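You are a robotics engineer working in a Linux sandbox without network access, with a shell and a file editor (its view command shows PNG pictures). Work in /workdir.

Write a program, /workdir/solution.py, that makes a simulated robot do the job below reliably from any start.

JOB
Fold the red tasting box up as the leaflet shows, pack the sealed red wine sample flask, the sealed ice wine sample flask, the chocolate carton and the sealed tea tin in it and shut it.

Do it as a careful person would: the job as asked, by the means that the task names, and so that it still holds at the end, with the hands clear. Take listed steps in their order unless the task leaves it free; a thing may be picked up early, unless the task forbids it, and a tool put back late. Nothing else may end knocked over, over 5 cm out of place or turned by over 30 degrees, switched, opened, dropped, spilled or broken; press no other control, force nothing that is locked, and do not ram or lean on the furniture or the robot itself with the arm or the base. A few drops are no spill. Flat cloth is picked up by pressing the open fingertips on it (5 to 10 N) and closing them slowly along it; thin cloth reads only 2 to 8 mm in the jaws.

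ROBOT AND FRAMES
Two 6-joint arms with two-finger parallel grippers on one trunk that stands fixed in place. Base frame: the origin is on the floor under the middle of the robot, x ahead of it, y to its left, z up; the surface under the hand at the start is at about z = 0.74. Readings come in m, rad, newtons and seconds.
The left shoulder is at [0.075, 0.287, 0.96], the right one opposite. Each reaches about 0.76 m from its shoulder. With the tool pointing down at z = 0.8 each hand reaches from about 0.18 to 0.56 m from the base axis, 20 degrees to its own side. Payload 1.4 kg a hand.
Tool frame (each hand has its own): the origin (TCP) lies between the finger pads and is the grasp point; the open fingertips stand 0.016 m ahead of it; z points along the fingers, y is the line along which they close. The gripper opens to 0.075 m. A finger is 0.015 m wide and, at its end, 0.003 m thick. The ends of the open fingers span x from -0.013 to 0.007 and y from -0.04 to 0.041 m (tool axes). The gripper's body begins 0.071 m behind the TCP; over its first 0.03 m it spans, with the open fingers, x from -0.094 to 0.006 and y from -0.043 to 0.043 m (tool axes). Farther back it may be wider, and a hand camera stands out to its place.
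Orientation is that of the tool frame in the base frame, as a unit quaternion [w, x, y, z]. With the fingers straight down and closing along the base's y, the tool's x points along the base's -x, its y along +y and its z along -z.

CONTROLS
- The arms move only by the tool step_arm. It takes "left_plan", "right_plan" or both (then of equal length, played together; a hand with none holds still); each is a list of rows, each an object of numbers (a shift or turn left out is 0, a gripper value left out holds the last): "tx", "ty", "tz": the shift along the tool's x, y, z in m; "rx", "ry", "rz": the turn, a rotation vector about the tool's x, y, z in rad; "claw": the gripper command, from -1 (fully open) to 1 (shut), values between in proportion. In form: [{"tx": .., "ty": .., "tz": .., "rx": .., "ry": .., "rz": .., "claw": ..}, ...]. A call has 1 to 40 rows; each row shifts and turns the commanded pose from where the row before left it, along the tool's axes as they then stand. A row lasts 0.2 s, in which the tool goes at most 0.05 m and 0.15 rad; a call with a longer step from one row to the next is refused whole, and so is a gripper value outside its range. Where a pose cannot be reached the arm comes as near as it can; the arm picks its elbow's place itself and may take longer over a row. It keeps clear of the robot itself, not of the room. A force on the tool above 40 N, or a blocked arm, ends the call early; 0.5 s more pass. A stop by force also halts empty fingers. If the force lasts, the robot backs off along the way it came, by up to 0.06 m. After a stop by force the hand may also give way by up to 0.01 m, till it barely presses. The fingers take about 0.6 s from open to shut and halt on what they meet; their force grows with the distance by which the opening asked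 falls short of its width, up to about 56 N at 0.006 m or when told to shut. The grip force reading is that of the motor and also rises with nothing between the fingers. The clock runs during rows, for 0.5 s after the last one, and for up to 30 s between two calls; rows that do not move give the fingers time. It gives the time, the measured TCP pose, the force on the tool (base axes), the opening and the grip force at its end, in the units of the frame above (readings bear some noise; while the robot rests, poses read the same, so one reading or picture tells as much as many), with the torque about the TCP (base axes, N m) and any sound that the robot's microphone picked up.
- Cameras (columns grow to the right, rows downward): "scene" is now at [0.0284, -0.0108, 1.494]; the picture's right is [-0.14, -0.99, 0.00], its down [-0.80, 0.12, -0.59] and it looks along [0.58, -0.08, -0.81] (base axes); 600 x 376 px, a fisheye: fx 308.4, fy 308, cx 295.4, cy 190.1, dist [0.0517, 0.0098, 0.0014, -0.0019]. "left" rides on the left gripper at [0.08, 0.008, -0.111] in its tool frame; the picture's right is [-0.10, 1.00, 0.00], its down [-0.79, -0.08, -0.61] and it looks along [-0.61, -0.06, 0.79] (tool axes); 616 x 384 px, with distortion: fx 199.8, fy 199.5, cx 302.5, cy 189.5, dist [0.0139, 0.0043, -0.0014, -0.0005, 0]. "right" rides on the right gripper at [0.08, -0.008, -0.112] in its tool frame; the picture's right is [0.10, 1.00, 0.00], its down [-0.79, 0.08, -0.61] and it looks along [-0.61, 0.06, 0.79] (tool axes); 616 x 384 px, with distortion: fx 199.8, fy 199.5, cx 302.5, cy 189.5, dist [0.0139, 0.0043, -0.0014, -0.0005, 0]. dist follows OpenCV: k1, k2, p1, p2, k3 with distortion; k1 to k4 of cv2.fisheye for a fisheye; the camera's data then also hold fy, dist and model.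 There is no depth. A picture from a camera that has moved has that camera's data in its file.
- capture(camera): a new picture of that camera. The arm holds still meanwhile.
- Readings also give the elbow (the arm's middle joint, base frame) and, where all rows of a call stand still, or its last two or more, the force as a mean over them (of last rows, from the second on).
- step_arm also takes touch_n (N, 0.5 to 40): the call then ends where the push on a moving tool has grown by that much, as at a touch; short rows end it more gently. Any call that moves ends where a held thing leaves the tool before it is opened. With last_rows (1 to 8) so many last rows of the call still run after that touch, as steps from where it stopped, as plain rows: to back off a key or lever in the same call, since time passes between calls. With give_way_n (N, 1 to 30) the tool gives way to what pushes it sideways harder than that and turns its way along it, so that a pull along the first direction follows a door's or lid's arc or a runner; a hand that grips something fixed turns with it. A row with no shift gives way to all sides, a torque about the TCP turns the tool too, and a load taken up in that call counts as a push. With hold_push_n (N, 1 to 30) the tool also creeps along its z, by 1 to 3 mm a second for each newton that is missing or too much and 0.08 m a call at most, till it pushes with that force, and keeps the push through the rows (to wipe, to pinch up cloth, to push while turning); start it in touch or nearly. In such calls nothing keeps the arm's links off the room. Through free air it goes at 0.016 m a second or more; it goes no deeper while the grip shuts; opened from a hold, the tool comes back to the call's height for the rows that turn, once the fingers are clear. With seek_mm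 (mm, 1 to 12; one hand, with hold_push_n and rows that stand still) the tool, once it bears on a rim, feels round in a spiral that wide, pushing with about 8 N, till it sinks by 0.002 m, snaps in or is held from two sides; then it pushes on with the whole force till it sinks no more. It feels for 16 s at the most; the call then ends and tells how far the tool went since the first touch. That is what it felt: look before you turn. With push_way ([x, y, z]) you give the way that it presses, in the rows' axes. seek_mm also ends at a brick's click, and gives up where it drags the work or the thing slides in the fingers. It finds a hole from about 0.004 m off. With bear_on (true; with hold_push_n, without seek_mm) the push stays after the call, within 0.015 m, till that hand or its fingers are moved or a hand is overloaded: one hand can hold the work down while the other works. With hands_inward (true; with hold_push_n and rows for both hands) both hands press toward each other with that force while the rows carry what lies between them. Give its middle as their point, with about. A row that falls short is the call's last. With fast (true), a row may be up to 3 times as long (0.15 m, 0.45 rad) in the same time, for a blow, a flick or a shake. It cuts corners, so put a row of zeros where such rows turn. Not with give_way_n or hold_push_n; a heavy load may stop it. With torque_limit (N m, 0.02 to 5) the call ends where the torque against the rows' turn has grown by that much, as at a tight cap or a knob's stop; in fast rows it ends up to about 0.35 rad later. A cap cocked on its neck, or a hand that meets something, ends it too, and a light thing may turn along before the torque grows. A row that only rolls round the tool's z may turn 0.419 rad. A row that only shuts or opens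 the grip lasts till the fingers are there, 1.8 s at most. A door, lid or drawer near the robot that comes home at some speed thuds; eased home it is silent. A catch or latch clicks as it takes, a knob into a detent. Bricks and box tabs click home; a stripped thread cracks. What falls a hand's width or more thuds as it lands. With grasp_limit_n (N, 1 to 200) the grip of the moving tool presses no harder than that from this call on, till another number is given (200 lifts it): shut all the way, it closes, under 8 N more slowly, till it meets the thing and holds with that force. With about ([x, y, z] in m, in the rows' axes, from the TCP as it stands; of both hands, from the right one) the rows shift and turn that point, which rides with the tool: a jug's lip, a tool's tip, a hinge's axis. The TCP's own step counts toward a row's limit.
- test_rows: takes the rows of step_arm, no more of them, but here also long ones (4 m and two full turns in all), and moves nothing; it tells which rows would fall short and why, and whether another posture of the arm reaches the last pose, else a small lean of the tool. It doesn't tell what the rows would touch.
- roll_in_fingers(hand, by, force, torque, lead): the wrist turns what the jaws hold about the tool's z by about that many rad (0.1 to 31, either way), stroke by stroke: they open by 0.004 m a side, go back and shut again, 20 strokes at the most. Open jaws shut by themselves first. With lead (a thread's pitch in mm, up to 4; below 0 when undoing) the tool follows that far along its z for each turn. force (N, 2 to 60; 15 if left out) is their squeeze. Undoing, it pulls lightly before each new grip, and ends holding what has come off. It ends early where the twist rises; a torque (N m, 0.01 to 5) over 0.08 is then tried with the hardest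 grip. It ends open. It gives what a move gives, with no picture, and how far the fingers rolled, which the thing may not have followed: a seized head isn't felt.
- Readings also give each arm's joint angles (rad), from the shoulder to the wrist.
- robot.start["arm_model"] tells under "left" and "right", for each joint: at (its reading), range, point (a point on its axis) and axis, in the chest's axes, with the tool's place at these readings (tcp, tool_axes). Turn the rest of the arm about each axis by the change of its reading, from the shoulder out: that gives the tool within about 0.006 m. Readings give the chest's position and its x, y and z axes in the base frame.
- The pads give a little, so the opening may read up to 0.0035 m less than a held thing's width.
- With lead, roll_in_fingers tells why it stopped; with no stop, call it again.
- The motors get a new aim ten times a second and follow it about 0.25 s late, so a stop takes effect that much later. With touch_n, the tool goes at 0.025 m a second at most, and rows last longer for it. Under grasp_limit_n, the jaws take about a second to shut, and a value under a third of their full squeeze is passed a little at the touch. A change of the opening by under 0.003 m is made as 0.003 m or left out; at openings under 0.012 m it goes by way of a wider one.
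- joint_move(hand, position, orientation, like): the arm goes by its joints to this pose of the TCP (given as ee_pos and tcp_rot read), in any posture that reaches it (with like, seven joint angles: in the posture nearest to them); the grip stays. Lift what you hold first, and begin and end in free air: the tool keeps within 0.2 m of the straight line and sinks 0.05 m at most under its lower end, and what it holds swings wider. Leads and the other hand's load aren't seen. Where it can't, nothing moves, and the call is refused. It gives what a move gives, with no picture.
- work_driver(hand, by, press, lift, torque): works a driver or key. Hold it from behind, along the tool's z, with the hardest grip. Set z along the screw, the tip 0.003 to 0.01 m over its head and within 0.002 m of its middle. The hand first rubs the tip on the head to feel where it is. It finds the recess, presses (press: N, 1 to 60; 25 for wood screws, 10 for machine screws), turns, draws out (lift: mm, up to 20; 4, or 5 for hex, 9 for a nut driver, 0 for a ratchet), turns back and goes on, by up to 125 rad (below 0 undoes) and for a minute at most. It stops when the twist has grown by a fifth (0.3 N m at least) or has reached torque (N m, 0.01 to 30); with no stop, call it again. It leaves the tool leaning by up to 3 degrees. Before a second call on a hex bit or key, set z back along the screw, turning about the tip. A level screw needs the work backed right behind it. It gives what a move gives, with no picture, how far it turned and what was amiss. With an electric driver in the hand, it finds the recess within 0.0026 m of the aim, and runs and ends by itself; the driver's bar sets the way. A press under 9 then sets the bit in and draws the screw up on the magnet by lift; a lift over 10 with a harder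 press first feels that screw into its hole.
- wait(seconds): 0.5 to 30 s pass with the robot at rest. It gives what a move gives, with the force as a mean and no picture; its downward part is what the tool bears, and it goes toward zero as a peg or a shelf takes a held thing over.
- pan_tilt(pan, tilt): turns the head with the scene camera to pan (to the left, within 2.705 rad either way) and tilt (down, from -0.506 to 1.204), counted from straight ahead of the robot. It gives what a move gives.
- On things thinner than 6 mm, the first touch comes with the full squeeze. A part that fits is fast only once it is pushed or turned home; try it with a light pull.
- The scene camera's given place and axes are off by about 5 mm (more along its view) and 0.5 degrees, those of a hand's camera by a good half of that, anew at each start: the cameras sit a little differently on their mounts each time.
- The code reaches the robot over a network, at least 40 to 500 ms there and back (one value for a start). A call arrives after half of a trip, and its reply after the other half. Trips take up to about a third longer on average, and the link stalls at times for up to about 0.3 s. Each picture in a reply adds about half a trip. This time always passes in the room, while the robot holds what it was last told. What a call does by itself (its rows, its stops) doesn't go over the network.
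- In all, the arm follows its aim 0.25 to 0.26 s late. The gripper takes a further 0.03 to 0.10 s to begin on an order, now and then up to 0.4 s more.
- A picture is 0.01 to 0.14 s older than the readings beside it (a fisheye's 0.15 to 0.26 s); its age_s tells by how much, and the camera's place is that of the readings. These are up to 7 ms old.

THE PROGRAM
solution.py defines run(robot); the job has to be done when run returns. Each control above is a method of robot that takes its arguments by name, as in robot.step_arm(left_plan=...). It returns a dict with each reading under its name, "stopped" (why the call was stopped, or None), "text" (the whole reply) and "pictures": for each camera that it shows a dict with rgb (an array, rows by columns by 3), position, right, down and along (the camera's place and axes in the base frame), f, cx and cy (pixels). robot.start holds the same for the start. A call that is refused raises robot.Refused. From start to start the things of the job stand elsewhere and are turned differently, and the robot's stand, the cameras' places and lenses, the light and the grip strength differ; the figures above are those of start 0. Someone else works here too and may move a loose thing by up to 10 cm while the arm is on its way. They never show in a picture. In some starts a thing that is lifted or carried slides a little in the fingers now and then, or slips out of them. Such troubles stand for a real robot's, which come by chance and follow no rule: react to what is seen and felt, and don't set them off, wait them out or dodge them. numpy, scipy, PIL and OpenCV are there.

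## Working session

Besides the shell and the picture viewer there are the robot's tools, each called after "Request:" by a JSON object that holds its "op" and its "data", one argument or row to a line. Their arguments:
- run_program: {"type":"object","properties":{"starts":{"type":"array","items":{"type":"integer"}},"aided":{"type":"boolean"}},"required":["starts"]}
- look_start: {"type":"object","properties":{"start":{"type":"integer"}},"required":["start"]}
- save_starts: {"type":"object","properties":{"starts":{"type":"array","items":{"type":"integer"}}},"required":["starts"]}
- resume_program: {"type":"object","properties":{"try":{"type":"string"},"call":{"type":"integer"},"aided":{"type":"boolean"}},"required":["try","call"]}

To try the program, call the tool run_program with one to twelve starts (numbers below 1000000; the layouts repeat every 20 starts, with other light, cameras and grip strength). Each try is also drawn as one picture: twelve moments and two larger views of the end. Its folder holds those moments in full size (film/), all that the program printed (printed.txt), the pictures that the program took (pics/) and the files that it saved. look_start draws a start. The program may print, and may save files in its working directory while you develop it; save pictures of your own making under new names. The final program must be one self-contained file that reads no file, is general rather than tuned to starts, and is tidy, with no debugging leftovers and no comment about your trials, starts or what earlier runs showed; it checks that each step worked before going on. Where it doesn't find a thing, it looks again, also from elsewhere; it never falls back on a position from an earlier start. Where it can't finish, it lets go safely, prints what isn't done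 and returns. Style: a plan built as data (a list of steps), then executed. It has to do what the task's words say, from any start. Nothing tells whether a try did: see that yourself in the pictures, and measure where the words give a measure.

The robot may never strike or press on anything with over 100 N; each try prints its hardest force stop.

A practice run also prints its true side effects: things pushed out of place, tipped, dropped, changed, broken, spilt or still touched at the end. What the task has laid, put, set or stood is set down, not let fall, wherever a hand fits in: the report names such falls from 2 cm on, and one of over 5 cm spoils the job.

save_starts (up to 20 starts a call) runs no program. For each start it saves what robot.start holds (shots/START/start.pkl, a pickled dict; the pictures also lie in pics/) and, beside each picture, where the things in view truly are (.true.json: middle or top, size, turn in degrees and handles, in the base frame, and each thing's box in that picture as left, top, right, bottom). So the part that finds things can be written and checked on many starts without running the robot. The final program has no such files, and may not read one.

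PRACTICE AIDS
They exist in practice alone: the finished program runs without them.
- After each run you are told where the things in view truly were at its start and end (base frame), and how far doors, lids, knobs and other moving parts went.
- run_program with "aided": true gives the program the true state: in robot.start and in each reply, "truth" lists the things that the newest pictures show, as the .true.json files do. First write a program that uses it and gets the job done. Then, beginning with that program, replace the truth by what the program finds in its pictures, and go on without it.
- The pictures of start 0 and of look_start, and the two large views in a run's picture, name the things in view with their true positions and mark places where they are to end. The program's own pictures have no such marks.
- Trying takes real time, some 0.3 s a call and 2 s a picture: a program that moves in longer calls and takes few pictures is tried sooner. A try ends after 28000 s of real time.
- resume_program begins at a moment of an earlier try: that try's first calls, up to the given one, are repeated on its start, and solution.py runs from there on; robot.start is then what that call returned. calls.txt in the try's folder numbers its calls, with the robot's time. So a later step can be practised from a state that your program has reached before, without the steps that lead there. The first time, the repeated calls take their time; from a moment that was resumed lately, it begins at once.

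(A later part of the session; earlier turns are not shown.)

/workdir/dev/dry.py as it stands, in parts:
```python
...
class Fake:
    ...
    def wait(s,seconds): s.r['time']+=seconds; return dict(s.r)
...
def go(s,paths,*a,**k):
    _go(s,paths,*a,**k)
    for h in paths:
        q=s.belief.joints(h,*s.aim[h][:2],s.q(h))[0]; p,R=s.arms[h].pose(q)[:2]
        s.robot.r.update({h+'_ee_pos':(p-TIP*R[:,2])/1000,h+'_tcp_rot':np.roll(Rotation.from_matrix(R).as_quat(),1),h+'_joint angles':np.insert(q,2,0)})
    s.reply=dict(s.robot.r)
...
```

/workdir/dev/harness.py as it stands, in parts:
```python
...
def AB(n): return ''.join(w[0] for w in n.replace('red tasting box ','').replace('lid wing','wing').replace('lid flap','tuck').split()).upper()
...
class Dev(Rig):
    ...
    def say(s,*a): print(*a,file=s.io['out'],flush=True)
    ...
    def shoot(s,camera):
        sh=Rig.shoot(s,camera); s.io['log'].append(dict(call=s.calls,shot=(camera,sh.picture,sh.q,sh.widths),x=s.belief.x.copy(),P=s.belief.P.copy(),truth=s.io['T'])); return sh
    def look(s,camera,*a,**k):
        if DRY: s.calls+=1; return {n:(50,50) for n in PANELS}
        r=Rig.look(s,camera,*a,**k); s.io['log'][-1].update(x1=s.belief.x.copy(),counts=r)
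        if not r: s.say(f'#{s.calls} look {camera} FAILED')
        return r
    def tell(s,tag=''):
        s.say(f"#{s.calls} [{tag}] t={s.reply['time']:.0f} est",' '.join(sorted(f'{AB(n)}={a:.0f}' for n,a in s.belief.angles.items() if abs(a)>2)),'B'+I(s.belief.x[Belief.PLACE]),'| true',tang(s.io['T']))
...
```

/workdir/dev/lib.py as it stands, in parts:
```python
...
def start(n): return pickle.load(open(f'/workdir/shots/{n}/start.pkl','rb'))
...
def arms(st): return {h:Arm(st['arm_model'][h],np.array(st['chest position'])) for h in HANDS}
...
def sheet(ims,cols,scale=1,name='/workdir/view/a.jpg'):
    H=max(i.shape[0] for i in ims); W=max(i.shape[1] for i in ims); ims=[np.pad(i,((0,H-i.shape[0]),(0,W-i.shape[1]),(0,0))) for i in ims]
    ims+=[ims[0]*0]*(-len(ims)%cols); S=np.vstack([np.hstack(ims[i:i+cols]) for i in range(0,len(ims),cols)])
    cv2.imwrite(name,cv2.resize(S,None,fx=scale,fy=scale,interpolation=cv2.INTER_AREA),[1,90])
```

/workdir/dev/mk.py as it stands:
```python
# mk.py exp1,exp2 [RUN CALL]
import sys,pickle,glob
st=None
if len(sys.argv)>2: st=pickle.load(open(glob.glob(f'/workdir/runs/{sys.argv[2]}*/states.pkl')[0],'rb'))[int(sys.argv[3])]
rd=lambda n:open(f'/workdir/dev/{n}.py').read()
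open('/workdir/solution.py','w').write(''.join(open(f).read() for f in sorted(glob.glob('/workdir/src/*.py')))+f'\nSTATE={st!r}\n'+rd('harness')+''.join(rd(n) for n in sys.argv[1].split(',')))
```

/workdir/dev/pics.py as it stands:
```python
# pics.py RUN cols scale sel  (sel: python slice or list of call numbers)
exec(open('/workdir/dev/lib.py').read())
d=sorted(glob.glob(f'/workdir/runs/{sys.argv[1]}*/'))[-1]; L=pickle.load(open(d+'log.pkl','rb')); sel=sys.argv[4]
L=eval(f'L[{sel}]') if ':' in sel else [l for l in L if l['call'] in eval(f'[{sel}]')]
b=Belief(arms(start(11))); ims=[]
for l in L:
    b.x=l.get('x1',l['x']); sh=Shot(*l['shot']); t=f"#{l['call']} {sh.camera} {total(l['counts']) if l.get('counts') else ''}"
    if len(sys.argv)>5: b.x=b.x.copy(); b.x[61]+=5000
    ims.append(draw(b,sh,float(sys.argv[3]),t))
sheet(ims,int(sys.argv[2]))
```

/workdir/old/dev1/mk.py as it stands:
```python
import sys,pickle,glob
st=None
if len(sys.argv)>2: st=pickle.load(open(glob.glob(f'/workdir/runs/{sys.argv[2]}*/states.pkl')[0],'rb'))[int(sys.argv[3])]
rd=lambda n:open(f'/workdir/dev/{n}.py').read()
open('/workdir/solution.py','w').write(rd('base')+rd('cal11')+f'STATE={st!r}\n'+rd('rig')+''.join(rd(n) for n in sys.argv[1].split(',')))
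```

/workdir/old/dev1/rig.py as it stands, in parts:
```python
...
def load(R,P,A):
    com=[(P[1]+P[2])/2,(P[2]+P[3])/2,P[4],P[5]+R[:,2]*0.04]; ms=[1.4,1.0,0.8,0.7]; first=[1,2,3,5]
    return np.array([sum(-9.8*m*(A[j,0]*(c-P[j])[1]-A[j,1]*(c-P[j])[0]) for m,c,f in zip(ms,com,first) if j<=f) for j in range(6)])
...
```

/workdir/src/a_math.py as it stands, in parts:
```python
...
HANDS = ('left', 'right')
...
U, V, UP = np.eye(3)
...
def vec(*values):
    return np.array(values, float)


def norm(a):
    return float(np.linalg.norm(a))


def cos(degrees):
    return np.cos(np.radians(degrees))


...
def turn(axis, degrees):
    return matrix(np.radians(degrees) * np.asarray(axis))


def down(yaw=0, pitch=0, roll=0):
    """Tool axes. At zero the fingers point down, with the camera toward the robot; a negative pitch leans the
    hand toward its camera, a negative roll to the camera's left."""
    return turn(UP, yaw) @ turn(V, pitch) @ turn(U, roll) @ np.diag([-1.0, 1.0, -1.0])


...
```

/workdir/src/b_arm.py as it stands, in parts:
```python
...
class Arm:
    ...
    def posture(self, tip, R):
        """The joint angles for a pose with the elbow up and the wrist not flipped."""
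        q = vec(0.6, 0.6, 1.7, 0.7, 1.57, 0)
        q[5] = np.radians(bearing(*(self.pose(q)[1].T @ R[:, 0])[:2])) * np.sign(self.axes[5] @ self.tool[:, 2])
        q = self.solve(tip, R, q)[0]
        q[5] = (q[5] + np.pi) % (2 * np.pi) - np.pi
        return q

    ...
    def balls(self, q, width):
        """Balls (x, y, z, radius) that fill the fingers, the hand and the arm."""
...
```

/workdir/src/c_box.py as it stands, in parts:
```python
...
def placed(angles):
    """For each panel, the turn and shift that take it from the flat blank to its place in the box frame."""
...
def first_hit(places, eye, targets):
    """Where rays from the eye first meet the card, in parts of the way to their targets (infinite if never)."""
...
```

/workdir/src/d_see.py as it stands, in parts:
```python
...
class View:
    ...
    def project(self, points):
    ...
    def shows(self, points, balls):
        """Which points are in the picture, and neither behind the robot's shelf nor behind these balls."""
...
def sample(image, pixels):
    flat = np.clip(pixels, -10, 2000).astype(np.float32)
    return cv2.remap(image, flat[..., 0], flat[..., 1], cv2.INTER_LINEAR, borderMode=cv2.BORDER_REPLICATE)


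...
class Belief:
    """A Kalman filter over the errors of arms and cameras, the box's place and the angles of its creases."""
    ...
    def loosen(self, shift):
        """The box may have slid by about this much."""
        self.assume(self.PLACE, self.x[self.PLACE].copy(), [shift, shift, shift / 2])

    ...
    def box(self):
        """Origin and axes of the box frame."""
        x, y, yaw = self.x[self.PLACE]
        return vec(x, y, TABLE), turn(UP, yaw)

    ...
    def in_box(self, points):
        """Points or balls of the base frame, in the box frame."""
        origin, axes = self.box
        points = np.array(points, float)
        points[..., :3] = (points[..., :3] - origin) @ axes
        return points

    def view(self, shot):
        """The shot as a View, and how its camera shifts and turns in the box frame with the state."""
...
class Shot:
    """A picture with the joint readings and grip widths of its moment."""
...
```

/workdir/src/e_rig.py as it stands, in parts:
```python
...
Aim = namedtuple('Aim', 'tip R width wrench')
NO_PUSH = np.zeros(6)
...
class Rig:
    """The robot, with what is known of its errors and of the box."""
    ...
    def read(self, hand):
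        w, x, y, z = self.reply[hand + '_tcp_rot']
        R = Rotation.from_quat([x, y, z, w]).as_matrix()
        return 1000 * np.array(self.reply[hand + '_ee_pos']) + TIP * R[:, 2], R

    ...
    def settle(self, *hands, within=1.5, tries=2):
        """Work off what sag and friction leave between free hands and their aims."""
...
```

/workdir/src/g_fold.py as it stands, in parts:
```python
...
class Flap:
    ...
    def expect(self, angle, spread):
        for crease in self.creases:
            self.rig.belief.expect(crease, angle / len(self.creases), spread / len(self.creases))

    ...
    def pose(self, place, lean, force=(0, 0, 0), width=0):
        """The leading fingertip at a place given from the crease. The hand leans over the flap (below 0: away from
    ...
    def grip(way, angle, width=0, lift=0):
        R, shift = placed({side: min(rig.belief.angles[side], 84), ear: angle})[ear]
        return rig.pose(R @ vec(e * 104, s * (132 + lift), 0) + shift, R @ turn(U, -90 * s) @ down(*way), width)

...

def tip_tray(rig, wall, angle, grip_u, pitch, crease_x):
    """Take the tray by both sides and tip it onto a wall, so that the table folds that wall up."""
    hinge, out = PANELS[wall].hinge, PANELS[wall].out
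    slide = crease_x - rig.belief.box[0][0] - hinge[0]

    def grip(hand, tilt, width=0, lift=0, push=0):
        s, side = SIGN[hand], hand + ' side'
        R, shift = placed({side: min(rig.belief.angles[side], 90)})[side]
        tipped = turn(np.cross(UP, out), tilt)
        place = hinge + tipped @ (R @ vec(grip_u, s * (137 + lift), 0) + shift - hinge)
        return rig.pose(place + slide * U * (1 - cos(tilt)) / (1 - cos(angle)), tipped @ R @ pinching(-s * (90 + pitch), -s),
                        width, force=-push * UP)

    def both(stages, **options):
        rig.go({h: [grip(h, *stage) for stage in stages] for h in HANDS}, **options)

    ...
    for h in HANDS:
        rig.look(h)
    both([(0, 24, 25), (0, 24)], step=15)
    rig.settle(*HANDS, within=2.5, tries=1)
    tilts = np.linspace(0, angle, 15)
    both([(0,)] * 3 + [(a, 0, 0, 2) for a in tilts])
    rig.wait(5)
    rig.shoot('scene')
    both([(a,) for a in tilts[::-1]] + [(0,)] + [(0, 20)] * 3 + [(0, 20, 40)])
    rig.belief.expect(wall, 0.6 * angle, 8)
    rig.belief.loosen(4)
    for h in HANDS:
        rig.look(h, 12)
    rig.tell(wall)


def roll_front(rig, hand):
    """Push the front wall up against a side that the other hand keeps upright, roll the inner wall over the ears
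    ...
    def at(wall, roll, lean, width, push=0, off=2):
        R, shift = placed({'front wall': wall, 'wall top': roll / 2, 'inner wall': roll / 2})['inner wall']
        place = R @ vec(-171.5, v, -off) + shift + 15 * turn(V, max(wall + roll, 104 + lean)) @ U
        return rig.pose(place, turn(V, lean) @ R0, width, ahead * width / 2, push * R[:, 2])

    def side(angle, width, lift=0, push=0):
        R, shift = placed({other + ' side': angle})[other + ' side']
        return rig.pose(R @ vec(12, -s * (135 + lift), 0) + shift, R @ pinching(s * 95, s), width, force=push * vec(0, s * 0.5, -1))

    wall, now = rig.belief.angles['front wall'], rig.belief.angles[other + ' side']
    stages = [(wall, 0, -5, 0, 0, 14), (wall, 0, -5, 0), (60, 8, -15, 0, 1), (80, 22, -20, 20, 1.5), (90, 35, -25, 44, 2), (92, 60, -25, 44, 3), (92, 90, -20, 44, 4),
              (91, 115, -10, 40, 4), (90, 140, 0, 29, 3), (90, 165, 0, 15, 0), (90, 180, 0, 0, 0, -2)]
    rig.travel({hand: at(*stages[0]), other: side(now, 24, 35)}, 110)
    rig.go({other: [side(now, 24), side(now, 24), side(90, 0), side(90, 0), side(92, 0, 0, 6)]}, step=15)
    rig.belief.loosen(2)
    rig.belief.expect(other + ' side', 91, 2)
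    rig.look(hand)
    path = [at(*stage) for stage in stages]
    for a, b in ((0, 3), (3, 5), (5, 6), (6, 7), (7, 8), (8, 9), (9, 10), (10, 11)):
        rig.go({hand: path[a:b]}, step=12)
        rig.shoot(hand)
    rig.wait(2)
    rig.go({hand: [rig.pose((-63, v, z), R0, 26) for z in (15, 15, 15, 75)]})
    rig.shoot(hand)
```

View /workdir/view/a.jpg

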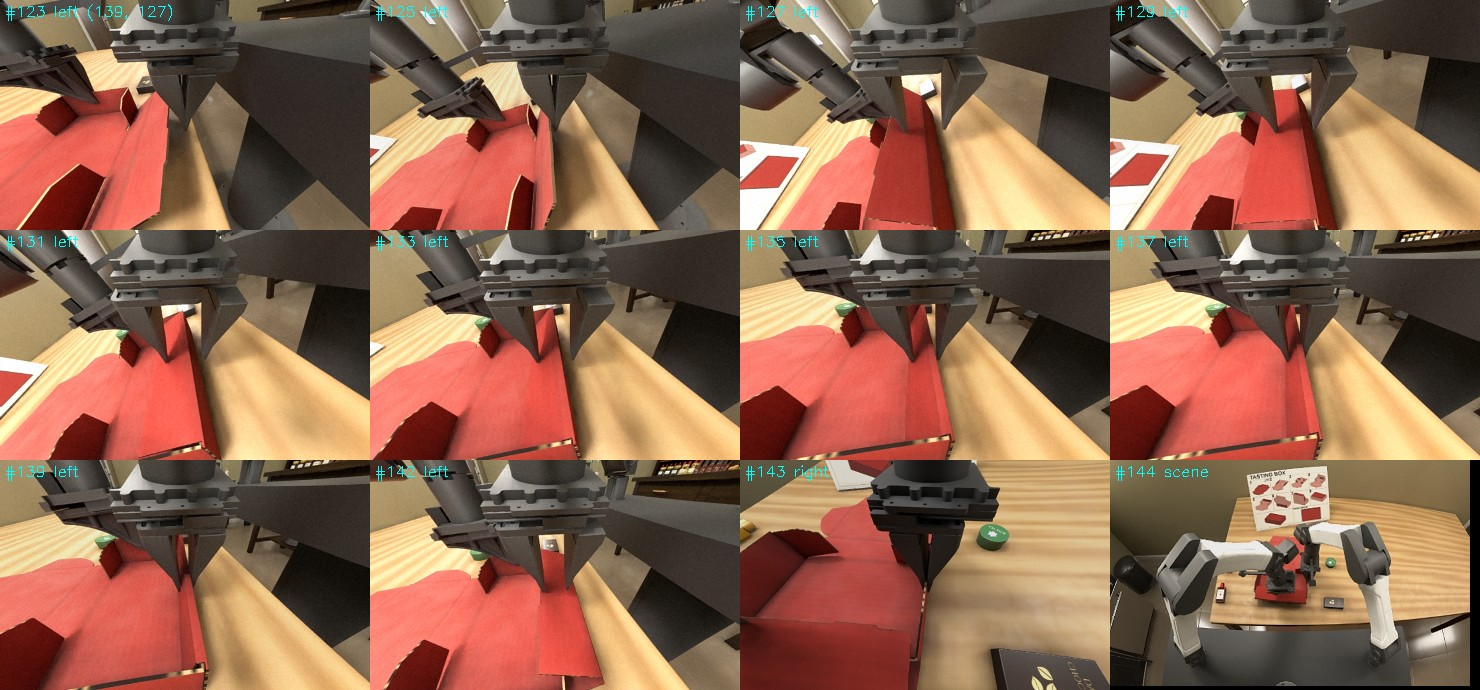

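```bash
cd /workdir && python3 - <<'E'
import pickle
S=pickle.load(open('runs/017_start8/states.pkl','rb'))
for c in (134,136,138,140,141):
    r=pickle.loads(S[c])['reply']; print(c,r['time'],r['left_gripper_width'],r['left_finger_force'],r['left_contact_force'],r['left_wrist_torque'])
print(pickle.loads(S[140])['reply']['text'][:1500])
E
python3 dev/pics.py 017 2 1.2 137,139 raw; sed -n 136,146p runs/017_start8/calls.txt
```

```text
134 260.9 0.029 0.9 [0.1, 0.8, 2.9] [-0.01, -0.09, 0.03]
136 262.0 0.0157 4.2 [-2.1, 2.3, 5.9] [-0.06, -0.05, -0.05]
138 263.3 0.0116 55.3 [-1.8, 1.0, 6.8] [-0.05, -0.59, -0.08]
140 266.0 0.0109 51.1 [-1.8, 1.2, 8.6] [-0.03, -0.55, -0.06]
141 267.6 0.0259 0.1 [1.2, -0.3, -0.1] [0.02, -0.01, -0.04]
time: 266.0
left_ee_pos: [0.3361, 0.0419, 0.7801]
left_tcp_rot: [0.088, 0.746, 0.651, -0.109]
left_contact_force: [-1.8, 1.2, 8.6]
left_mean force: [-2.04, 1.29, 7.59]
left_wrist_torque: [-0.03, -0.55, -0.06]
left_gripper_width: 0.0109
left_finger_force: 51.1
left_joint angles: [0.74, 0.586, 0.0, 1.883, 0.515, 1.335, -0.948]
left_elbow: [0.183, 0.1879, 1.18]
right_ee_pos: [0.3929, -0.0846, 0.7835]
right_tcp_rot: [-0.043, 0.049, 0.998, 0.004]
right_contact_force: [0.9, -1.0, 5.8]
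right_mean force: [0.76, -1.77, 5.67]
right_wrist_torque: [-0.03, 0.09, 0.1]
right_gripper_width: 0.001
right_finger_force: 58.2
right_joint angles: [0.492, 0.873, 0.0, 1.395, 0.946, 1.52, 0.588]
right_elbow: [0.2561, -0.1949, 1.13]
chest position: [-0.0002, -0.0001, 0.96]
chest axes: [[1.0, 0.0, 0.0002], [0.0, 1.0, 0.0], [-0.0002, 0.0, 1.0]]
head pan, tilt: [0.0, 1.049]
136 260.9 s capture
137 262.0 s step_arm
138 262.0 s capture
139 263.3 s step_arm
140 263.4 s capture
141 266.0 s wait
142 267.6 s step_arm
143 267.6 s capture
144 267.8 s capture
145 267.9 s capture
```

View /workdir/view/a.jpg

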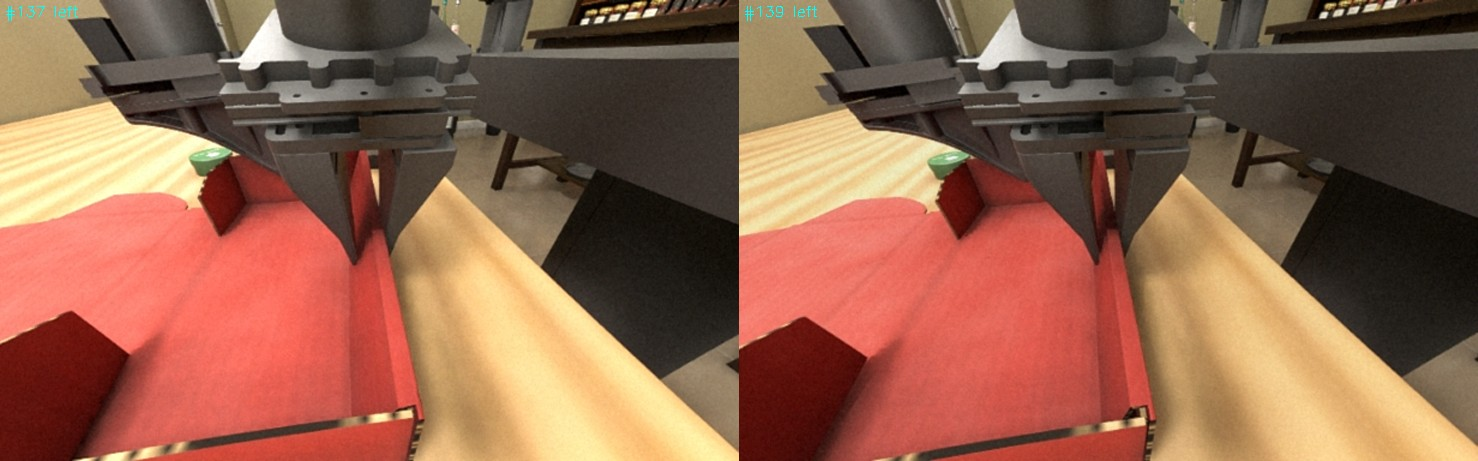

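```bash
cd /workdir
cat > dev/t.py <<'E'
exec(open('/workdir/dev/lib.py').read())
class R0: start=start(8)
g=Rig(R0)
print(g.arms['left'].limits)
for y in (50,106,160):
  print(y,[(x,max([p for p in range(-20,70,2) if g.posture('left',Aim(vec(x,y,780),down(0,p),0,NO_PUSH))[2]>0],default=None)) for x in range(220,480,25)])
E
python3 dev/t.py
```

```text
[[-2.58  3.02]
 [-1.54  2.06]
 [ 0.03  3.05]
 [-1.54  1.54]
 [ 0.03  3.11]
 [-2.06  2.06]]
50 [(220, 50), (245, 46), (270, 42), (295, 36), (320, 32), (345, 26), (370, 22), (395, 18), (420, 12), (445, 8), (470, 2)]
106 [(220, 56), (245, 50), (270, 46), (295, 40), (320, 36), (345, 32), (370, 26), (395, 22), (420, 18), (445, 12), (470, 8)]
160 [(220, 58), (245, 54), (270, 48), (295, 44), (320, 38), (345, 34), (370, 30), (395, 24), (420, 20), (445, 16), (470, 12)]
```

```bash
cd /workdir && python3 - <<'E'
s=open('/workdir/src/g_fold.py').read()
s=s.replace("(91, 115, -10, 40, 4), (90, 140, 0, 29, 3), (90, 165, 0, 15, 0), (90, 180, 0, 0, 0, -2)]","(91, 115, -10, 40, 4), (90, 140, 0, 32, 3)]")
s=s[:s.index("    path = [at(*stage) for stage in stages]\n    for a, b")]
s+='''
    def astride(z, width, lean=0, push=0):
        return rig.pose((-66, v, z), turn(V, lean) @ R0, width, -ahead * max(width, 6) / 2, -push * UP)

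    rig.go({hand: [at(*stage) for stage in stages]}, step=12)
    rig.go({hand: [astride(4, 26, 0, 10)]}, step=12)
    rig.go({hand: [astride(7, 24), astride(8, 14)]}, step=12)
    rig.go({hand: [astride(8, 0, -3), astride(8, 0, -8), astride(8, 0)]}, step=12)
    rig.shoot(hand)
    rig.wait(2)
    rig.go({hand: [rig.pose((-63, v, z), R0, 26) for z in (10, 10, 10, 75)], other: [side(90, 20)] * 3 + [side(90, 20, 40)]})
    for crease in ('front wall', 'wall top', 'inner wall', *(f'{h} {part}' for h in HANDS for part in ('side', 'front ear'))):
        rig.belief.expect(crease, 90, 1)
    rig.belief.loosen(4)
    rig.look(hand, 12)
    rig.look(other, 12)
    rig.tell('rolled')


'''
s=s.replace("def tip_tray(rig, wall, angle, grip_u, pitch, crease_x):","def tip_tray(rig, wall, angle, grip_u, pitch, crease_x, end_x):")
s=s.replace("def grip(hand, tilt, width=0, lift=0, push=0):","def grip(hand, tilt, width=0, lift=0, push=0, base=0):")
s=s.replace("place + slide * U * (1 - cos(tilt)) / (1 - cos(angle)),","place + U * (base + (slide - base) * (1 - cos(tilt)) / (1 - cos(angle))),")
s=s.replace("both([(a,) for a in tilts[::-1]] + [(0,)] + [(0, 20)] * 3 + [(0, 20, 40)])","""moved = end_x - rig.belief.box[0][0]
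    both([(a, 0, 0, 0, moved) for a in [*tilts[::-1], 0]] + [(0, 20, lift, 0, moved) for lift in (0, 0, 0, 40)])
    rig.belief.x[Belief.PLACE] += rig.belief.box[1] @ U * moved""")
open('/workdir/src/g_fold.py','w').write(s)
E
cat > dev/e5.py <<'E'
def main(g):
    roll_front(g,'left')
    tip_tray(g,'back wall',85,25,-46,250,340)
    g.shoot('scene')
E
python3 dev/mk.py e5 016 120 && python3 dev/dry.py 8
```

```text
8  sim s 40
```

Request:
{"op": "resume_program", "data": {
  "try": "016_start8",
  "call": 121,
  "aided": true
}}

```text
start 8: the program ran to its end; ended at 290 s after 24 calls; force stops 0; side effects: none; picture: runs/018_start8/film.png
truly, at the start (base frame, m): red tasting box middle [0.406, 0.012, 0.741], turned -95.0 degrees; sealed red wine sample flask middle [0.348, 0.291, 0.75], turned -89.0 degrees; red tasting box inside top [0.408, 0.012, 0.742], turned -95.0 degrees; sealed ice wine sample flask middle [0.5, 0.269, 0.75], turned -99.0 degrees; chocolate carton middle [0.305, -0.2, 0.75], turned 175.0 degrees; sealed tea tin middle [0.508, -0.208, 0.751], turned 47.0 degrees; red tasting box left front ear middle [0.327, 0.152, 0.741], turned to -0.0 degrees (shut 90.0, open 0.0); red tasting box right front ear middle [0.303, -0.11, 0.741], turned to -0.0 degrees (shut 90.0, open 0.0); red tasting box wall top middle [0.288, 0.023, 0.741], turned to -0.0 degrees (shut 90.0, open 0.0); red tasting box front wall middle [0.316, 0.021, 0.741], turned to -0.0 degrees (shut 90.0, open 0.0); red tasting box left side middle [0.419, 0.144, 0.741], turned to 0.0 degrees (shut 90.0, open 0.0); red tasting box inner wall middle [0.26, 0.026, 0.741], turned to -0.0 degrees (shut 90.0, open 0.0); red tasting box right side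 middle [0.394, -0.119, 0.741], turned to 0.0 degrees (shut 90.0, open 0.0); red tasting box left back ear middle [0.508, 0.135, 0.741], turned to 0.0 degrees (shut 90.0, open 0.0); red tasting box back wall middle [0.497, 0.004, 0.741], turned to -0.0 degrees (shut 90.0, open 0.0); red tasting box right back ear middle [0.484, -0.127, 0.741], turned to 0.0 degrees (shut 90.0, open 0.0)
truly, at the end (base frame, m): red tasting box middle [0.344, 0.029, 0.741], turned -96.0 degrees; sealed red wine sample flask middle [0.348, 0.291, 0.75], turned -89.0 degrees; red tasting box inside top [0.345, 0.029, 0.742], turned -96.0 degrees; sealed ice wine sample flask middle [0.5, 0.269, 0.75], turned -99.0 degrees; chocolate carton middle [0.305, -0.2, 0.75], turned 175.0 degrees; sealed tea tin middle [0.508, -0.208, 0.751], turned 47.0 degrees; red tasting box left side middle [0.354, 0.138, 0.767], turned to 82.7 degrees (shut 90.0, open 0.0); red tasting box right side middle [0.333, -0.08, 0.767], turned to 82.9 degrees (shut 90.0, open 0.0); red tasting box right back ear middle [0.4, -0.058, 0.77], turned to 85.9 degrees (shut 90.0, open 0.0); red tasting box left back ear middle [0.418, 0.104, 0.77], turned to 80.1 degrees (shut 90.0, open 0.0); red tasting box left front ear middle [0.288, 0.115, 0.77], turned to 86.8 degrees (shut 90.0, open 0.0); red tasting box right front ear middle [0.272, -0.045, 0.77], turned to 86.3 degrees (shut 90.0, open 0.0); red tasting box inner wall middle [0.272, 0.036, 0.795], turned to 57.1 degrees (shut 90.0, open 0.0); red tasting box back wall middle [0.429, 0.021, 0.756], turned to 34.5 degrees (shut 90.0, open 0.0); red tasting box right lid wing middle [0.492, -0.108, 0.807], turned to 0.6 degrees (shut 90.0, open 0.0); red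 tasting box left lid wing middle [0.515, 0.135, 0.807], turned to 0.1 degrees (shut 90.0, open 0.0)
truly, parts that move: red tasting box left front ear turns from 90 (shut) to 0 (open) degrees: -0 at the start, -0 to 90.7 on the way, 86.8 at the end; red tasting box right front ear turns from 90 (shut) to 0 (open) degrees: -0 at the start, -0 to 89.7 on the way, 86.3 at the end; red tasting box wall top turns from 90 (shut) to 0 (open) degrees: -0 at the start, -0 to 100.6 on the way, 52.2 at the end; red tasting box front wall turns from 90 (shut) to 0 (open) degrees: -0 at the start, -0 to 89.9 on the way, 50.8 at the end; red tasting box left side turns from 90 (shut) to 0 (open) degrees: 0 at the start, 0 to 90.2 on the way, 82.7 at the end; red tasting box inner wall turns from 90 (shut) to 0 (open) degrees: -0 at the start, -0 to 102.8 on the way, 57.1 at the end; red tasting box right side turns from 90 (shut) to 0 (open) degrees: 0 at the start, 0 to 91.1 on the way, 82.9 at the end; red tasting box left back ear turns from 90 (shut) to 0 (open) degrees: 0 at the start, 0 to 89.1 on the way, 80.1 at the end
```

```bash
cd /workdir && cat runs/018_start8/out.txt | cut -c1-230; python3 dev/pics.py 018 4 0.6 1:12
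```

```text
#122 roll_front r 11,-96,25 e -1,9,-4 F -2,-2,6 w1 | FW=38 LFE=85 LS=82 RBE=86 RFE=88 RS=90 B395,18,741,-6,0
#124 roll_front l -60,16,27 e -8,1,-1 F 0,1,3 w32 | FW=90 IW=49 LBE=80 LFE=91 LS=90 RBE=86 RFE=90 RS=90 WT=101 B395,18,741,-6,0
#125 roll_front l -56,19,4 e -3,4,0 F -2,2,13 w26 | FW=90 IW=61 LBE=80 LFE=90 LS=90 RBE=86 RFE=90 RS=90 WT=100 B395,18,741,-6,0
#126 roll_front l -58,18,6 e 1,3,-2 F -2,1,2 w14 | FW=89 IW=92 LBE=80 LFE=90 LS=89 RBE=86 RFE=90 RS=90 WT=79 B395,18,741,-6,0
#127 roll_front l -67,20,6 e -4,5,-2 F -4,4,1 w6 | FW=90 IW=103 LBE=80 LFE=90 LS=89 RBE=86 RFE=90 RS=91 WT=78 B391,23,742,-5,1
#130 roll_front l -66,19,69 e -3,4,-6 F -3,1,-1 w26 r 8,-106,62 e -4,0,-8 F -1,-1,0 w20 | FW=90 IW=100 LBE=80 LFE=90 LS=89 RBE=86 RFE=90 RS=91 WT=79 B392,22,741,-5,0
#132 [rolled] t=267 est FW=90 IW=90 LBE=81 LFE=90 LS=90 RBE=86 RFE=90 RS=91 WT=90 B390,21,-5 | true FW=90 IW=100 LBE=80 LFE=90 LS=89 RBE=86 RFE=90 RS=91 WT=79 B392,22,741,-5,0
#136 both l 21,105,32 e -4,-1,1 F 0,1,1 w23 r 23,-107,31 e -2,-1,-1 F 0,2,1 w23 | FW=90 IW=100 LBE=80 LFE=90 LS=89 RBE=86 RFE=90 RS=91 WT=79 B392,22,741,-5,0
#138 both l -111,106,45 e 1,0,2 F -3,2,5 w1 r -110,-103,42 e 2,3,-1 F -1,0,2 w1 | BW=84 IW=57 LBE=89 LFE=88 LS=88 RBE=89 RFE=88 RS=90 B252,37,805,-6,84
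#141 both l -29,108,67 e -2,1,-5 F 1,-1,-1 w20 r -29,-106,68 e -2,0,-4 F 1,3,-2 w20 | BW=34 FW=51 IW=57 LBE=80 LS=83 RBE=86 RS=83 WT=52 B344,29,741,-6,0
#143 [back wall] t=289 est BW=34 FW=90 IW=90 LBE=81 LFE=90 LS=89 RBE=86 RFE=90 RS=92 WT=90 B341,32,-6 | true BW=34 FW=51 IW=57 LBE=80 LFE=87 LS=83 RBE=86 RFE=86 RS=83 B344,29,741,-6,0
```

View /workdir/view/a.jpg

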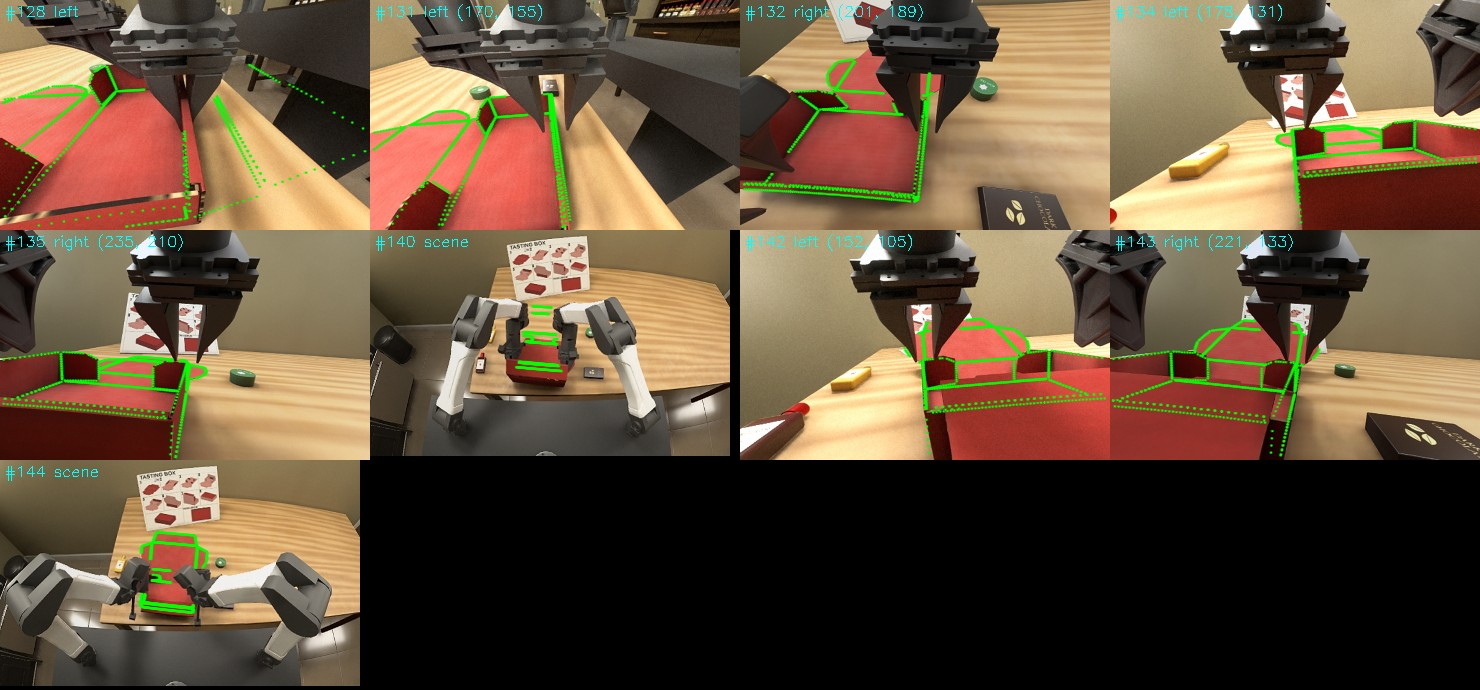

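```bash
cd /workdir
cat > dev/e5.py <<'E'
def main(g):
    R0=down(-90,-15)
    for lean,f in ((3,5),(6,10),(10,15),(0,0)):
        g.go({'left':[g.pose((-66,19,7),turn(V,lean)@R0,0,force=-f*UP)]*2})
    g.go({'left':[g.pose((-66,19,z),R0,20) for z in (10,10,10,75)]})
    g.belief.loosen(4)
    for crease in ('front wall', 'wall top', 'inner wall','left side','left front ear'): g.belief.expect(crease, 90, 1)
    g.look('left',12)
    R=down(-35,-10)
    g.go({'left':[g.pose((-62,30,z),R,0) for z in (70,70,70,60)]}); g.settle('left')
    for f in (5,15,25):
        g.go({'left':[g.pose((-62,30,53),R,0,force=-f*UP)]*2})
    g.shoot('left')
    g.go({'left':[g.pose((-62,30,z),R,0) for z in (55,70)]})
E
python3 dev/mk.py e5 018 127 && python3 dev/dry.py 8;  sed -n 124,131p runs/018_start8/calls.txt
```

```text
8  sim s 19
124 251.9 s capture
125 257.2 s step_arm
126 258.6 s step_arm
127 260.4 s step_arm
128 261.8 s step_arm
129 261.9 s capture
130 264.5 s wait
131 266.7 s step_arm
```

Request:
{"op": "resume_program", "data": {
  "try": "018_start8",
  "call": 128,
  "aided": true
}}

```text
start 8: the program ran to its end; ended at 266 s after 3 calls; force stops 0; side effects: tasting box is still touched; tasting box front is still touched; tasting box inner is still touched; tasting box right side is still touched; picture: runs/019_start8/film.png
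truly, at the start (base frame, m): red tasting box middle [0.406, 0.012, 0.741], turned -95.0 degrees; sealed red wine sample flask middle [0.348, 0.291, 0.75], turned -89.0 degrees; red tasting box inside top [0.408, 0.012, 0.742], turned -95.0 degrees; sealed ice wine sample flask middle [0.5, 0.269, 0.75], turned -99.0 degrees; chocolate carton middle [0.305, -0.2, 0.75], turned 175.0 degrees; sealed tea tin middle [0.508, -0.208, 0.751], turned 47.0 degrees; red tasting box left front ear middle [0.327, 0.152, 0.741], turned to -0.0 degrees (shut 90.0, open 0.0); red tasting box right front ear middle [0.303, -0.11, 0.741], turned to -0.0 degrees (shut 90.0, open 0.0); red tasting box wall top middle [0.288, 0.023, 0.741], turned to -0.0 degrees (shut 90.0, open 0.0); red tasting box front wall middle [0.316, 0.021, 0.741], turned to -0.0 degrees (shut 90.0, open 0.0); red tasting box left side middle [0.419, 0.144, 0.741], turned to 0.0 degrees (shut 90.0, open 0.0); red tasting box inner wall middle [0.26, 0.026, 0.741], turned to -0.0 degrees (shut 90.0, open 0.0); red tasting box right side middle [0.394, -0.119, 0.741], turned to 0.0 degrees (shut 90.0, open 0.0); red tasting box left back ear middle [0.508, 0.135, 0.741], turned to 0.0 degrees (shut 90.0, open 0.0); red tasting box back wall middle [0.497, 0.004, 0.741], turned to -0.0 degrees (shut 90.0, open 0.0); red tasting box right back ear middle [0.484, -0.127, 0.741], turned to 0.0 degrees (shut 90.0, open 0.0)
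truly, at the end (base frame, m): red tasting box middle [0.401, 0.018, 0.744], turned -98.0 degrees; sealed red wine sample flask middle [0.348, 0.291, 0.75], turned -89.0 degrees; red tasting box inside top [0.402, 0.018, 0.745], turned -98.0 degrees; sealed ice wine sample flask middle [0.5, 0.269, 0.75], turned -99.0 degrees; chocolate carton middle [0.305, -0.2, 0.75], turned 175.0 degrees; sealed tea tin middle [0.508, -0.208, 0.751], turned 47.0 degrees; red tasting box right side middle [0.386, -0.087, 0.77], turned to 90.4 degrees (shut 90.0, open 0.0); red tasting box front wall middle [0.338, 0.027, 0.772], turned to 90.5 degrees (shut 90.0, open 0.0); red tasting box inner wall middle [0.342, 0.026, 0.773], turned to 102.4 degrees (shut 90.0, open 0.0); red tasting box wall top middle [0.341, 0.026, 0.798], turned to 78.1 degrees (shut 90.0, open 0.0); red tasting box left front ear middle [0.351, 0.103, 0.772], turned to 90.0 degrees (shut 90.0, open 0.0); red tasting box right back ear middle [0.454, -0.069, 0.768], turned to 85.6 degrees (shut 90.0, open 0.0); red tasting box right front ear middle [0.329, -0.049, 0.771], turned to 89.9 degrees (shut 90.0, open 0.0); red tasting box left side middle [0.416, 0.123, 0.77], turned to 88.9 degrees (shut 90.0, open 0.0); red tasting box back wall middle [0.49, 0.005, 0.742], turned to 1.1 degrees (shut 90.0, open 0.0); red tasting box left back ear middle [0.479, 0.087, 0.768], turned to 79.7 degrees (shut 90.0, open 0.0)
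truly, parts that move: red tasting box left front ear turns from 90 (shut) to 0 (open) degrees: -0 at the start, -0 to 90.7 on the way, 90 at the end; red tasting box right front ear turns from 90 (shut) to 0 (open) degrees: -0 at the start, -0 to 90 on the way, 89.9 at the end; red tasting box wall top turns from 90 (shut) to 0 (open) degrees: -0 at the start, -0 to 100.6 on the way, 78.1 at the end; red tasting box front wall turns from 90 (shut) to 0 (open) degrees: -0 at the start, -0 to 90.5 on the way, 90.5 at the end; red tasting box left side turns from 90 (shut) to 0 (open) degrees: 0 at the start, 0 to 90.2 on the way, 88.9 at the end; red tasting box inner wall turns from 90 (shut) to 0 (open) degrees: -0 at the start, -0 to 102.8 on the way, 102.4 at the end; red tasting box right side turns from 90 (shut) to 0 (open) degrees: 0 at the start, 0 to 91.1 on the way, 90.4 at the end; red tasting box left back ear turns from 90 (shut) to 0 (open) degrees: 0 at the start, 0 to 79.9 on the way, 79.7 at the end
```

```bash
cd /workdir && cat runs/019_start8/out.txt | cut -c1-230
```

```text
#128 main l -67,22,5 e -1,3,-2 F -2,0,5 w6 | FW=90 IW=102 LBE=80 LFE=90 LS=89 RBE=86 RFE=90 RS=90 WT=79 B391,23,741,-5,0
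#129 main l -67,22,4 e -1,3,-3 F -4,2,10 w7 | FW=90 IW=100 LBE=80 LFE=90 LS=89 RBE=86 RFE=90 RS=90 WT=80 B391,23,741,-5,0
#130 !! [('stopped in row 3 (left hand)', 'the arm was blocked; the commanded pose is now the measured one')]
#130 main l -56,21,10 e 0,0,0 F -2,1,2 w6 | FW=90 IW=102 LBE=80 LFE=90 LS=89 RBE=86 RFE=90 RS=90 WT=78 B401,18,744,-8,2
#130 File "solution.py", line 1070, in run / File "solution.py", line 1076, in main / File "solution.py", line 1050, in go / File "solution.py", line 665, in go <run_path>.Failed: a move was cut short (stopped in row 3 (left hand)
```

```bash
cd /workdir && cat > dev/t.py <<'E'
exec(open('/workdir/dev/lib.py').read())
L=pickle.load(open('/workdir/runs/015_start8/log.pkl','rb'))
b=Belief(arms(start(8))); ims=[]
C=[]
for l in L:
    if 'x1' not in l or not l['counts'] or l['shot'][0]=='scene': continue
    b.x=l['x1']; sh=Shot(*l['shot']); v=b.view(sh)[0]
    for s in (1,-1):
      for u0 in (-62,-170):
        P=np.array([[u0,s*y,1.6] for y in (35,58,80)])
        if v.shows(P,b.in_box(sh.balls(b))).all() and (first_hit(placed(b.angles),v.eye,P)>0.97).all(): C.append((norm(v.eye-P[1]),l['call'],s,u0,v,sh))
C.sort(key=lambda c:c[0])
for u in (-62,-170):
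  for d,c,s,u0,v,sh in [c for c in C if c[3]==u][:4 if u==-62 else 2]:
    X,Y=np.mgrid[u0+12:u0-12:-0.1,25:95:0.1]; im=sample(sh.rgb,v.project(np.stack([X,s*Y,0*X+1.6],-1)))[...,::-1].astype(np.uint8).copy()
    for k in range(-10,11,2): r=int((12-k)*10); im[r,:40]=(0,255,0); cv2.putText(im,str(u0+k),(42,r+4),0,.35,(255,255,0))
    for y in range(30,95,10): cv2.putText(im,'|'+str(y),((y-25)*10,12),0,.35,(255,255,0))
    cv2.putText(im,f'{c} eye {v.eye.round()}',(300,230),0,.45,(255,255,0)); ims.append(im)
sheet(ims,2)
E
python3 dev/t.py
```

```text
(no output)
```

View /workdir/view/a.jpg

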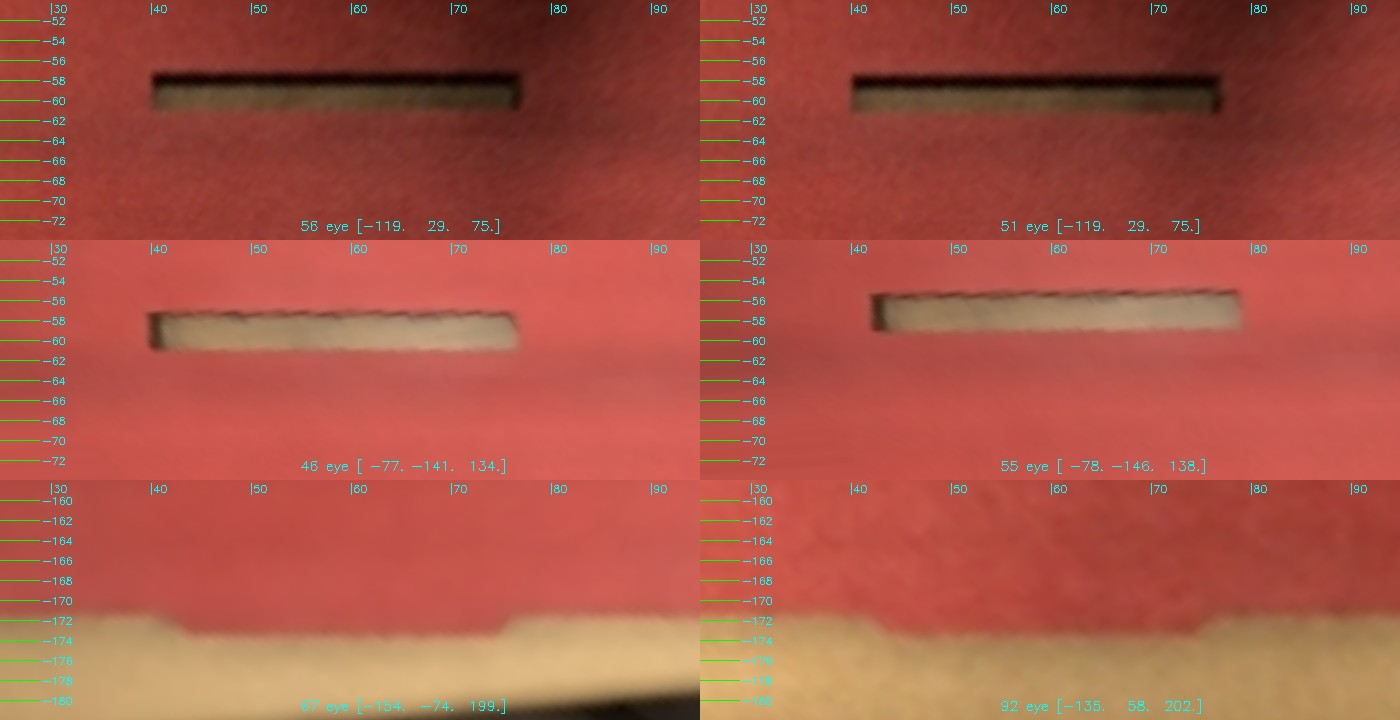

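```bash
cd /workdir && cat > dev/e5.py <<'E'
def fine(g): g.say('   ',[(AB(t['name']),t['now']) for t in g.io['T'] if AB(t['name']) in ('FW','WT','IW','LS','RS')])
def main(g):
    R=down(-35,-10)
    g.go({'left':[g.pose((-62,30,z),R,0) for z in (70,70,70,62)]}); g.settle('left'); fine(g)
    for f in (5,12,20,30):
        g.go({'left':[g.pose((-62,30,53),R,0,force=-f*UP)]*2}); fine(g)
    g.shoot('left');g.shoot('right')
    g.go({'left':[g.pose((-62,30,z),R,0) for z in (55,70)]}); fine(g)
E
python3 dev/mk.py e5 018 132;  sed -n 131,135p runs/018_start8/calls.txt
```

```text
131 266.7 s step_arm
132 266.7 s capture
133 266.9 s capture
134 271.0 s step_arm
135 271.0 s capture
```

Request:
{"op": "resume_program", "data": {
  "try": "018_start8",
  "call": 133,
  "aided": true
}}

```text
start 8: the program ran to its end; ended at 281 s after 10 calls; force stops 0; side effects: none; picture: runs/020_start8/film.png
truly, at the start (base frame, m): red tasting box middle [0.406, 0.012, 0.741], turned -95.0 degrees; sealed red wine sample flask middle [0.348, 0.291, 0.75], turned -89.0 degrees; red tasting box inside top [0.408, 0.012, 0.742], turned -95.0 degrees; sealed ice wine sample flask middle [0.5, 0.269, 0.75], turned -99.0 degrees; chocolate carton middle [0.305, -0.2, 0.75], turned 175.0 degrees; sealed tea tin middle [0.508, -0.208, 0.751], turned 47.0 degrees; red tasting box left front ear middle [0.327, 0.152, 0.741], turned to -0.0 degrees (shut 90.0, open 0.0); red tasting box right front ear middle [0.303, -0.11, 0.741], turned to -0.0 degrees (shut 90.0, open 0.0); red tasting box wall top middle [0.288, 0.023, 0.741], turned to -0.0 degrees (shut 90.0, open 0.0); red tasting box front wall middle [0.316, 0.021, 0.741], turned to -0.0 degrees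 (shut 90.0, open 0.0); red tasting box left side middle [0.419, 0.144, 0.741], turned to 0.0 degrees (shut 90.0, open 0.0); red tasting box inner wall middle [0.26, 0.026, 0.741], turned to -0.0 degrees (shut 90.0, open 0.0); red tasting box right side middle [0.394, -0.119, 0.741], turned to 0.0 degrees (shut 90.0, open 0.0); red tasting box left back ear middle [0.508, 0.135, 0.741], turned to 0.0 degrees (shut 90.0, open 0.0); red tasting box back wall middle [0.497, 0.004, 0.741], turned to -0.0 degrees (shut 90.0, open 0.0); red tasting box right back ear middle [0.484, -0.127, 0.741], turned to 0.0 degrees (shut 90.0, open 0.0)
truly, at the end (base frame, m): red tasting box middle [0.392, 0.022, 0.741], turned -95.0 degrees; sealed red wine sample flask middle [0.348, 0.291, 0.75], turned -89.0 degrees; red tasting box inside top [0.393, 0.022, 0.742], turned -95.0 degrees; sealed ice wine sample flask middle [0.5, 0.269, 0.75], turned -99.0 degrees; chocolate carton middle [0.305, -0.2, 0.75], turned 175.0 degrees; sealed tea tin middle [0.508, -0.208, 0.751], turned 47.0 degrees; red tasting box wall top middle [0.329, 0.028, 0.793], turned to 88.3 degrees (shut 90.0, open 0.0); red tasting box right side middle [0.383, -0.084, 0.767], turned to 89.1 degrees (shut 90.0, open 0.0); red tasting box inner wall middle [0.332, 0.027, 0.768], turned to 90.9 degrees (shut 90.0, open 0.0); red tasting box front wall middle [0.327, 0.028, 0.767], turned to 89.5 degrees (shut 90.0, open 0.0); red tasting box right back ear middle [0.449, -0.062, 0.767], turned to 85.6 degrees (shut 90.0, open 0.0); red tasting box right front ear middle [0.323, -0.049, 0.767], turned to 89.6 degrees (shut 90.0, open 0.0); red tasting box left side middle [0.401, 0.128, 0.767], turned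 to 89.1 degrees (shut 90.0, open 0.0); red tasting box left back ear middle [0.466, 0.095, 0.767], turned to 79.7 degrees (shut 90.0, open 0.0); red tasting box back wall middle [0.482, 0.014, 0.741], turned to -0.1 degrees (shut 90.0, open 0.0); red tasting box right lid wing middle [0.562, -0.115, 0.741], turned to 0.6 degrees (shut 90.0, open 0.0)
truly, parts that move: red tasting box left front ear turns from 90 (shut) to 0 (open) degrees: -0 at the start, -0 to 89.6 on the way, 89.6 at the end; red tasting box right front ear turns from 90 (shut) to 0 (open) degrees: -0 at the start, -0 to 89.6 on the way, 89.6 at the end; red tasting box wall top turns from 90 (shut) to 0 (open) degrees: -0 at the start, -0 to 88.3 on the way, 88.3 at the end; red tasting box front wall turns from 90 (shut) to 0 (open) degrees: -0 at the start, -0 to 89.9 on the way, 89.5 at the end; red tasting box left side turns from 90 (shut) to 0 (open) degrees: 0 at the start, 0 to 89.1 on the way, 89.1 at the end; red tasting box inner wall turns from 90 (shut) to 0 (open) degrees: -0 at the start, -0 to 102.8 on the way, 90.9 at the end; red tasting box right side turns from 90 (shut) to 0 (open) degrees: 0 at the start, 0 to 91.1 on the way, 89.1 at the end; red tasting box left back ear turns from 90 (shut) to 0 (open) degrees: 0 at the start, 0 to 79.7 on the way, 79.7 at the end
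```

```bash
cd /workdir && cat runs/020_start8/out.txt | cut -c1-230
```

```text
#133 main l -66,28,61 e -4,-2,-1 F -2,1,1 w0 | FW=90 IW=100 LBE=80 LFE=90 LS=89 RBE=86 RS=91 WT=79 B392,22,741,-5,0
    [('WT', 79.3), ('RS', 91.0), ('IW', 99.8), ('FW', 89.6), ('LS', 88.8)]
#136 main l -63,31,55 e -1,1,2 F 0,1,8 w0 | FW=90 IW=97 LBE=80 LFE=90 LS=89 RBE=86 RS=91 WT=82 B392,22,741,-5,0
    [('WT', 81.8), ('RS', 90.9), ('IW', 97.4), ('FW', 89.5), ('LS', 88.9)]
#137 main l -63,32,54 e -1,2,1 F -1,0,14 w0 | FW=90 IW=94 LBE=80 LFE=90 LS=89 RBE=86 RS=91 WT=85 B392,22,741,-5,0
    [('WT', 85.0), ('RS', 90.8), ('IW', 94.2), ('FW', 89.5), ('LS', 89.0)]
#138 !! [('heard', 'click, click')]
#138 main l -63,33,53 e -1,3,0 F 0,0,23 w0 | FW=90 IW=91 LBE=80 LFE=90 LS=89 RBE=86 RS=89 WT=88 B392,22,741,-5,0
    [('WT', 88.3), ('RS', 89.1), ('IW', 90.9), ('FW', 89.5), ('LS', 89.1)]
#139 main l -67,36,48 e -5,6,-5 F -1,1,31 w0 | FW=90 IW=91 LBE=80 LFE=90 LS=89 RBE=86 RS=89 WT=88 B392,22,741,-5,0
    [('WT', 88.3), ('RS', 89.1), ('IW', 90.9), ('FW', 89.5), ('LS', 89.1)]
#142 main l -62,31,65 e 0,1,-5 F 0,0,-1 w0 | FW=90 IW=91 LBE=80 LS=89 RBE=86 RS=89 WT=88 B392,22,741,-5,0
    [('WT', 88.3), ('RS', 89.1), ('IW', 90.9), ('FW', 89.5), ('LS', 89.1)]
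```

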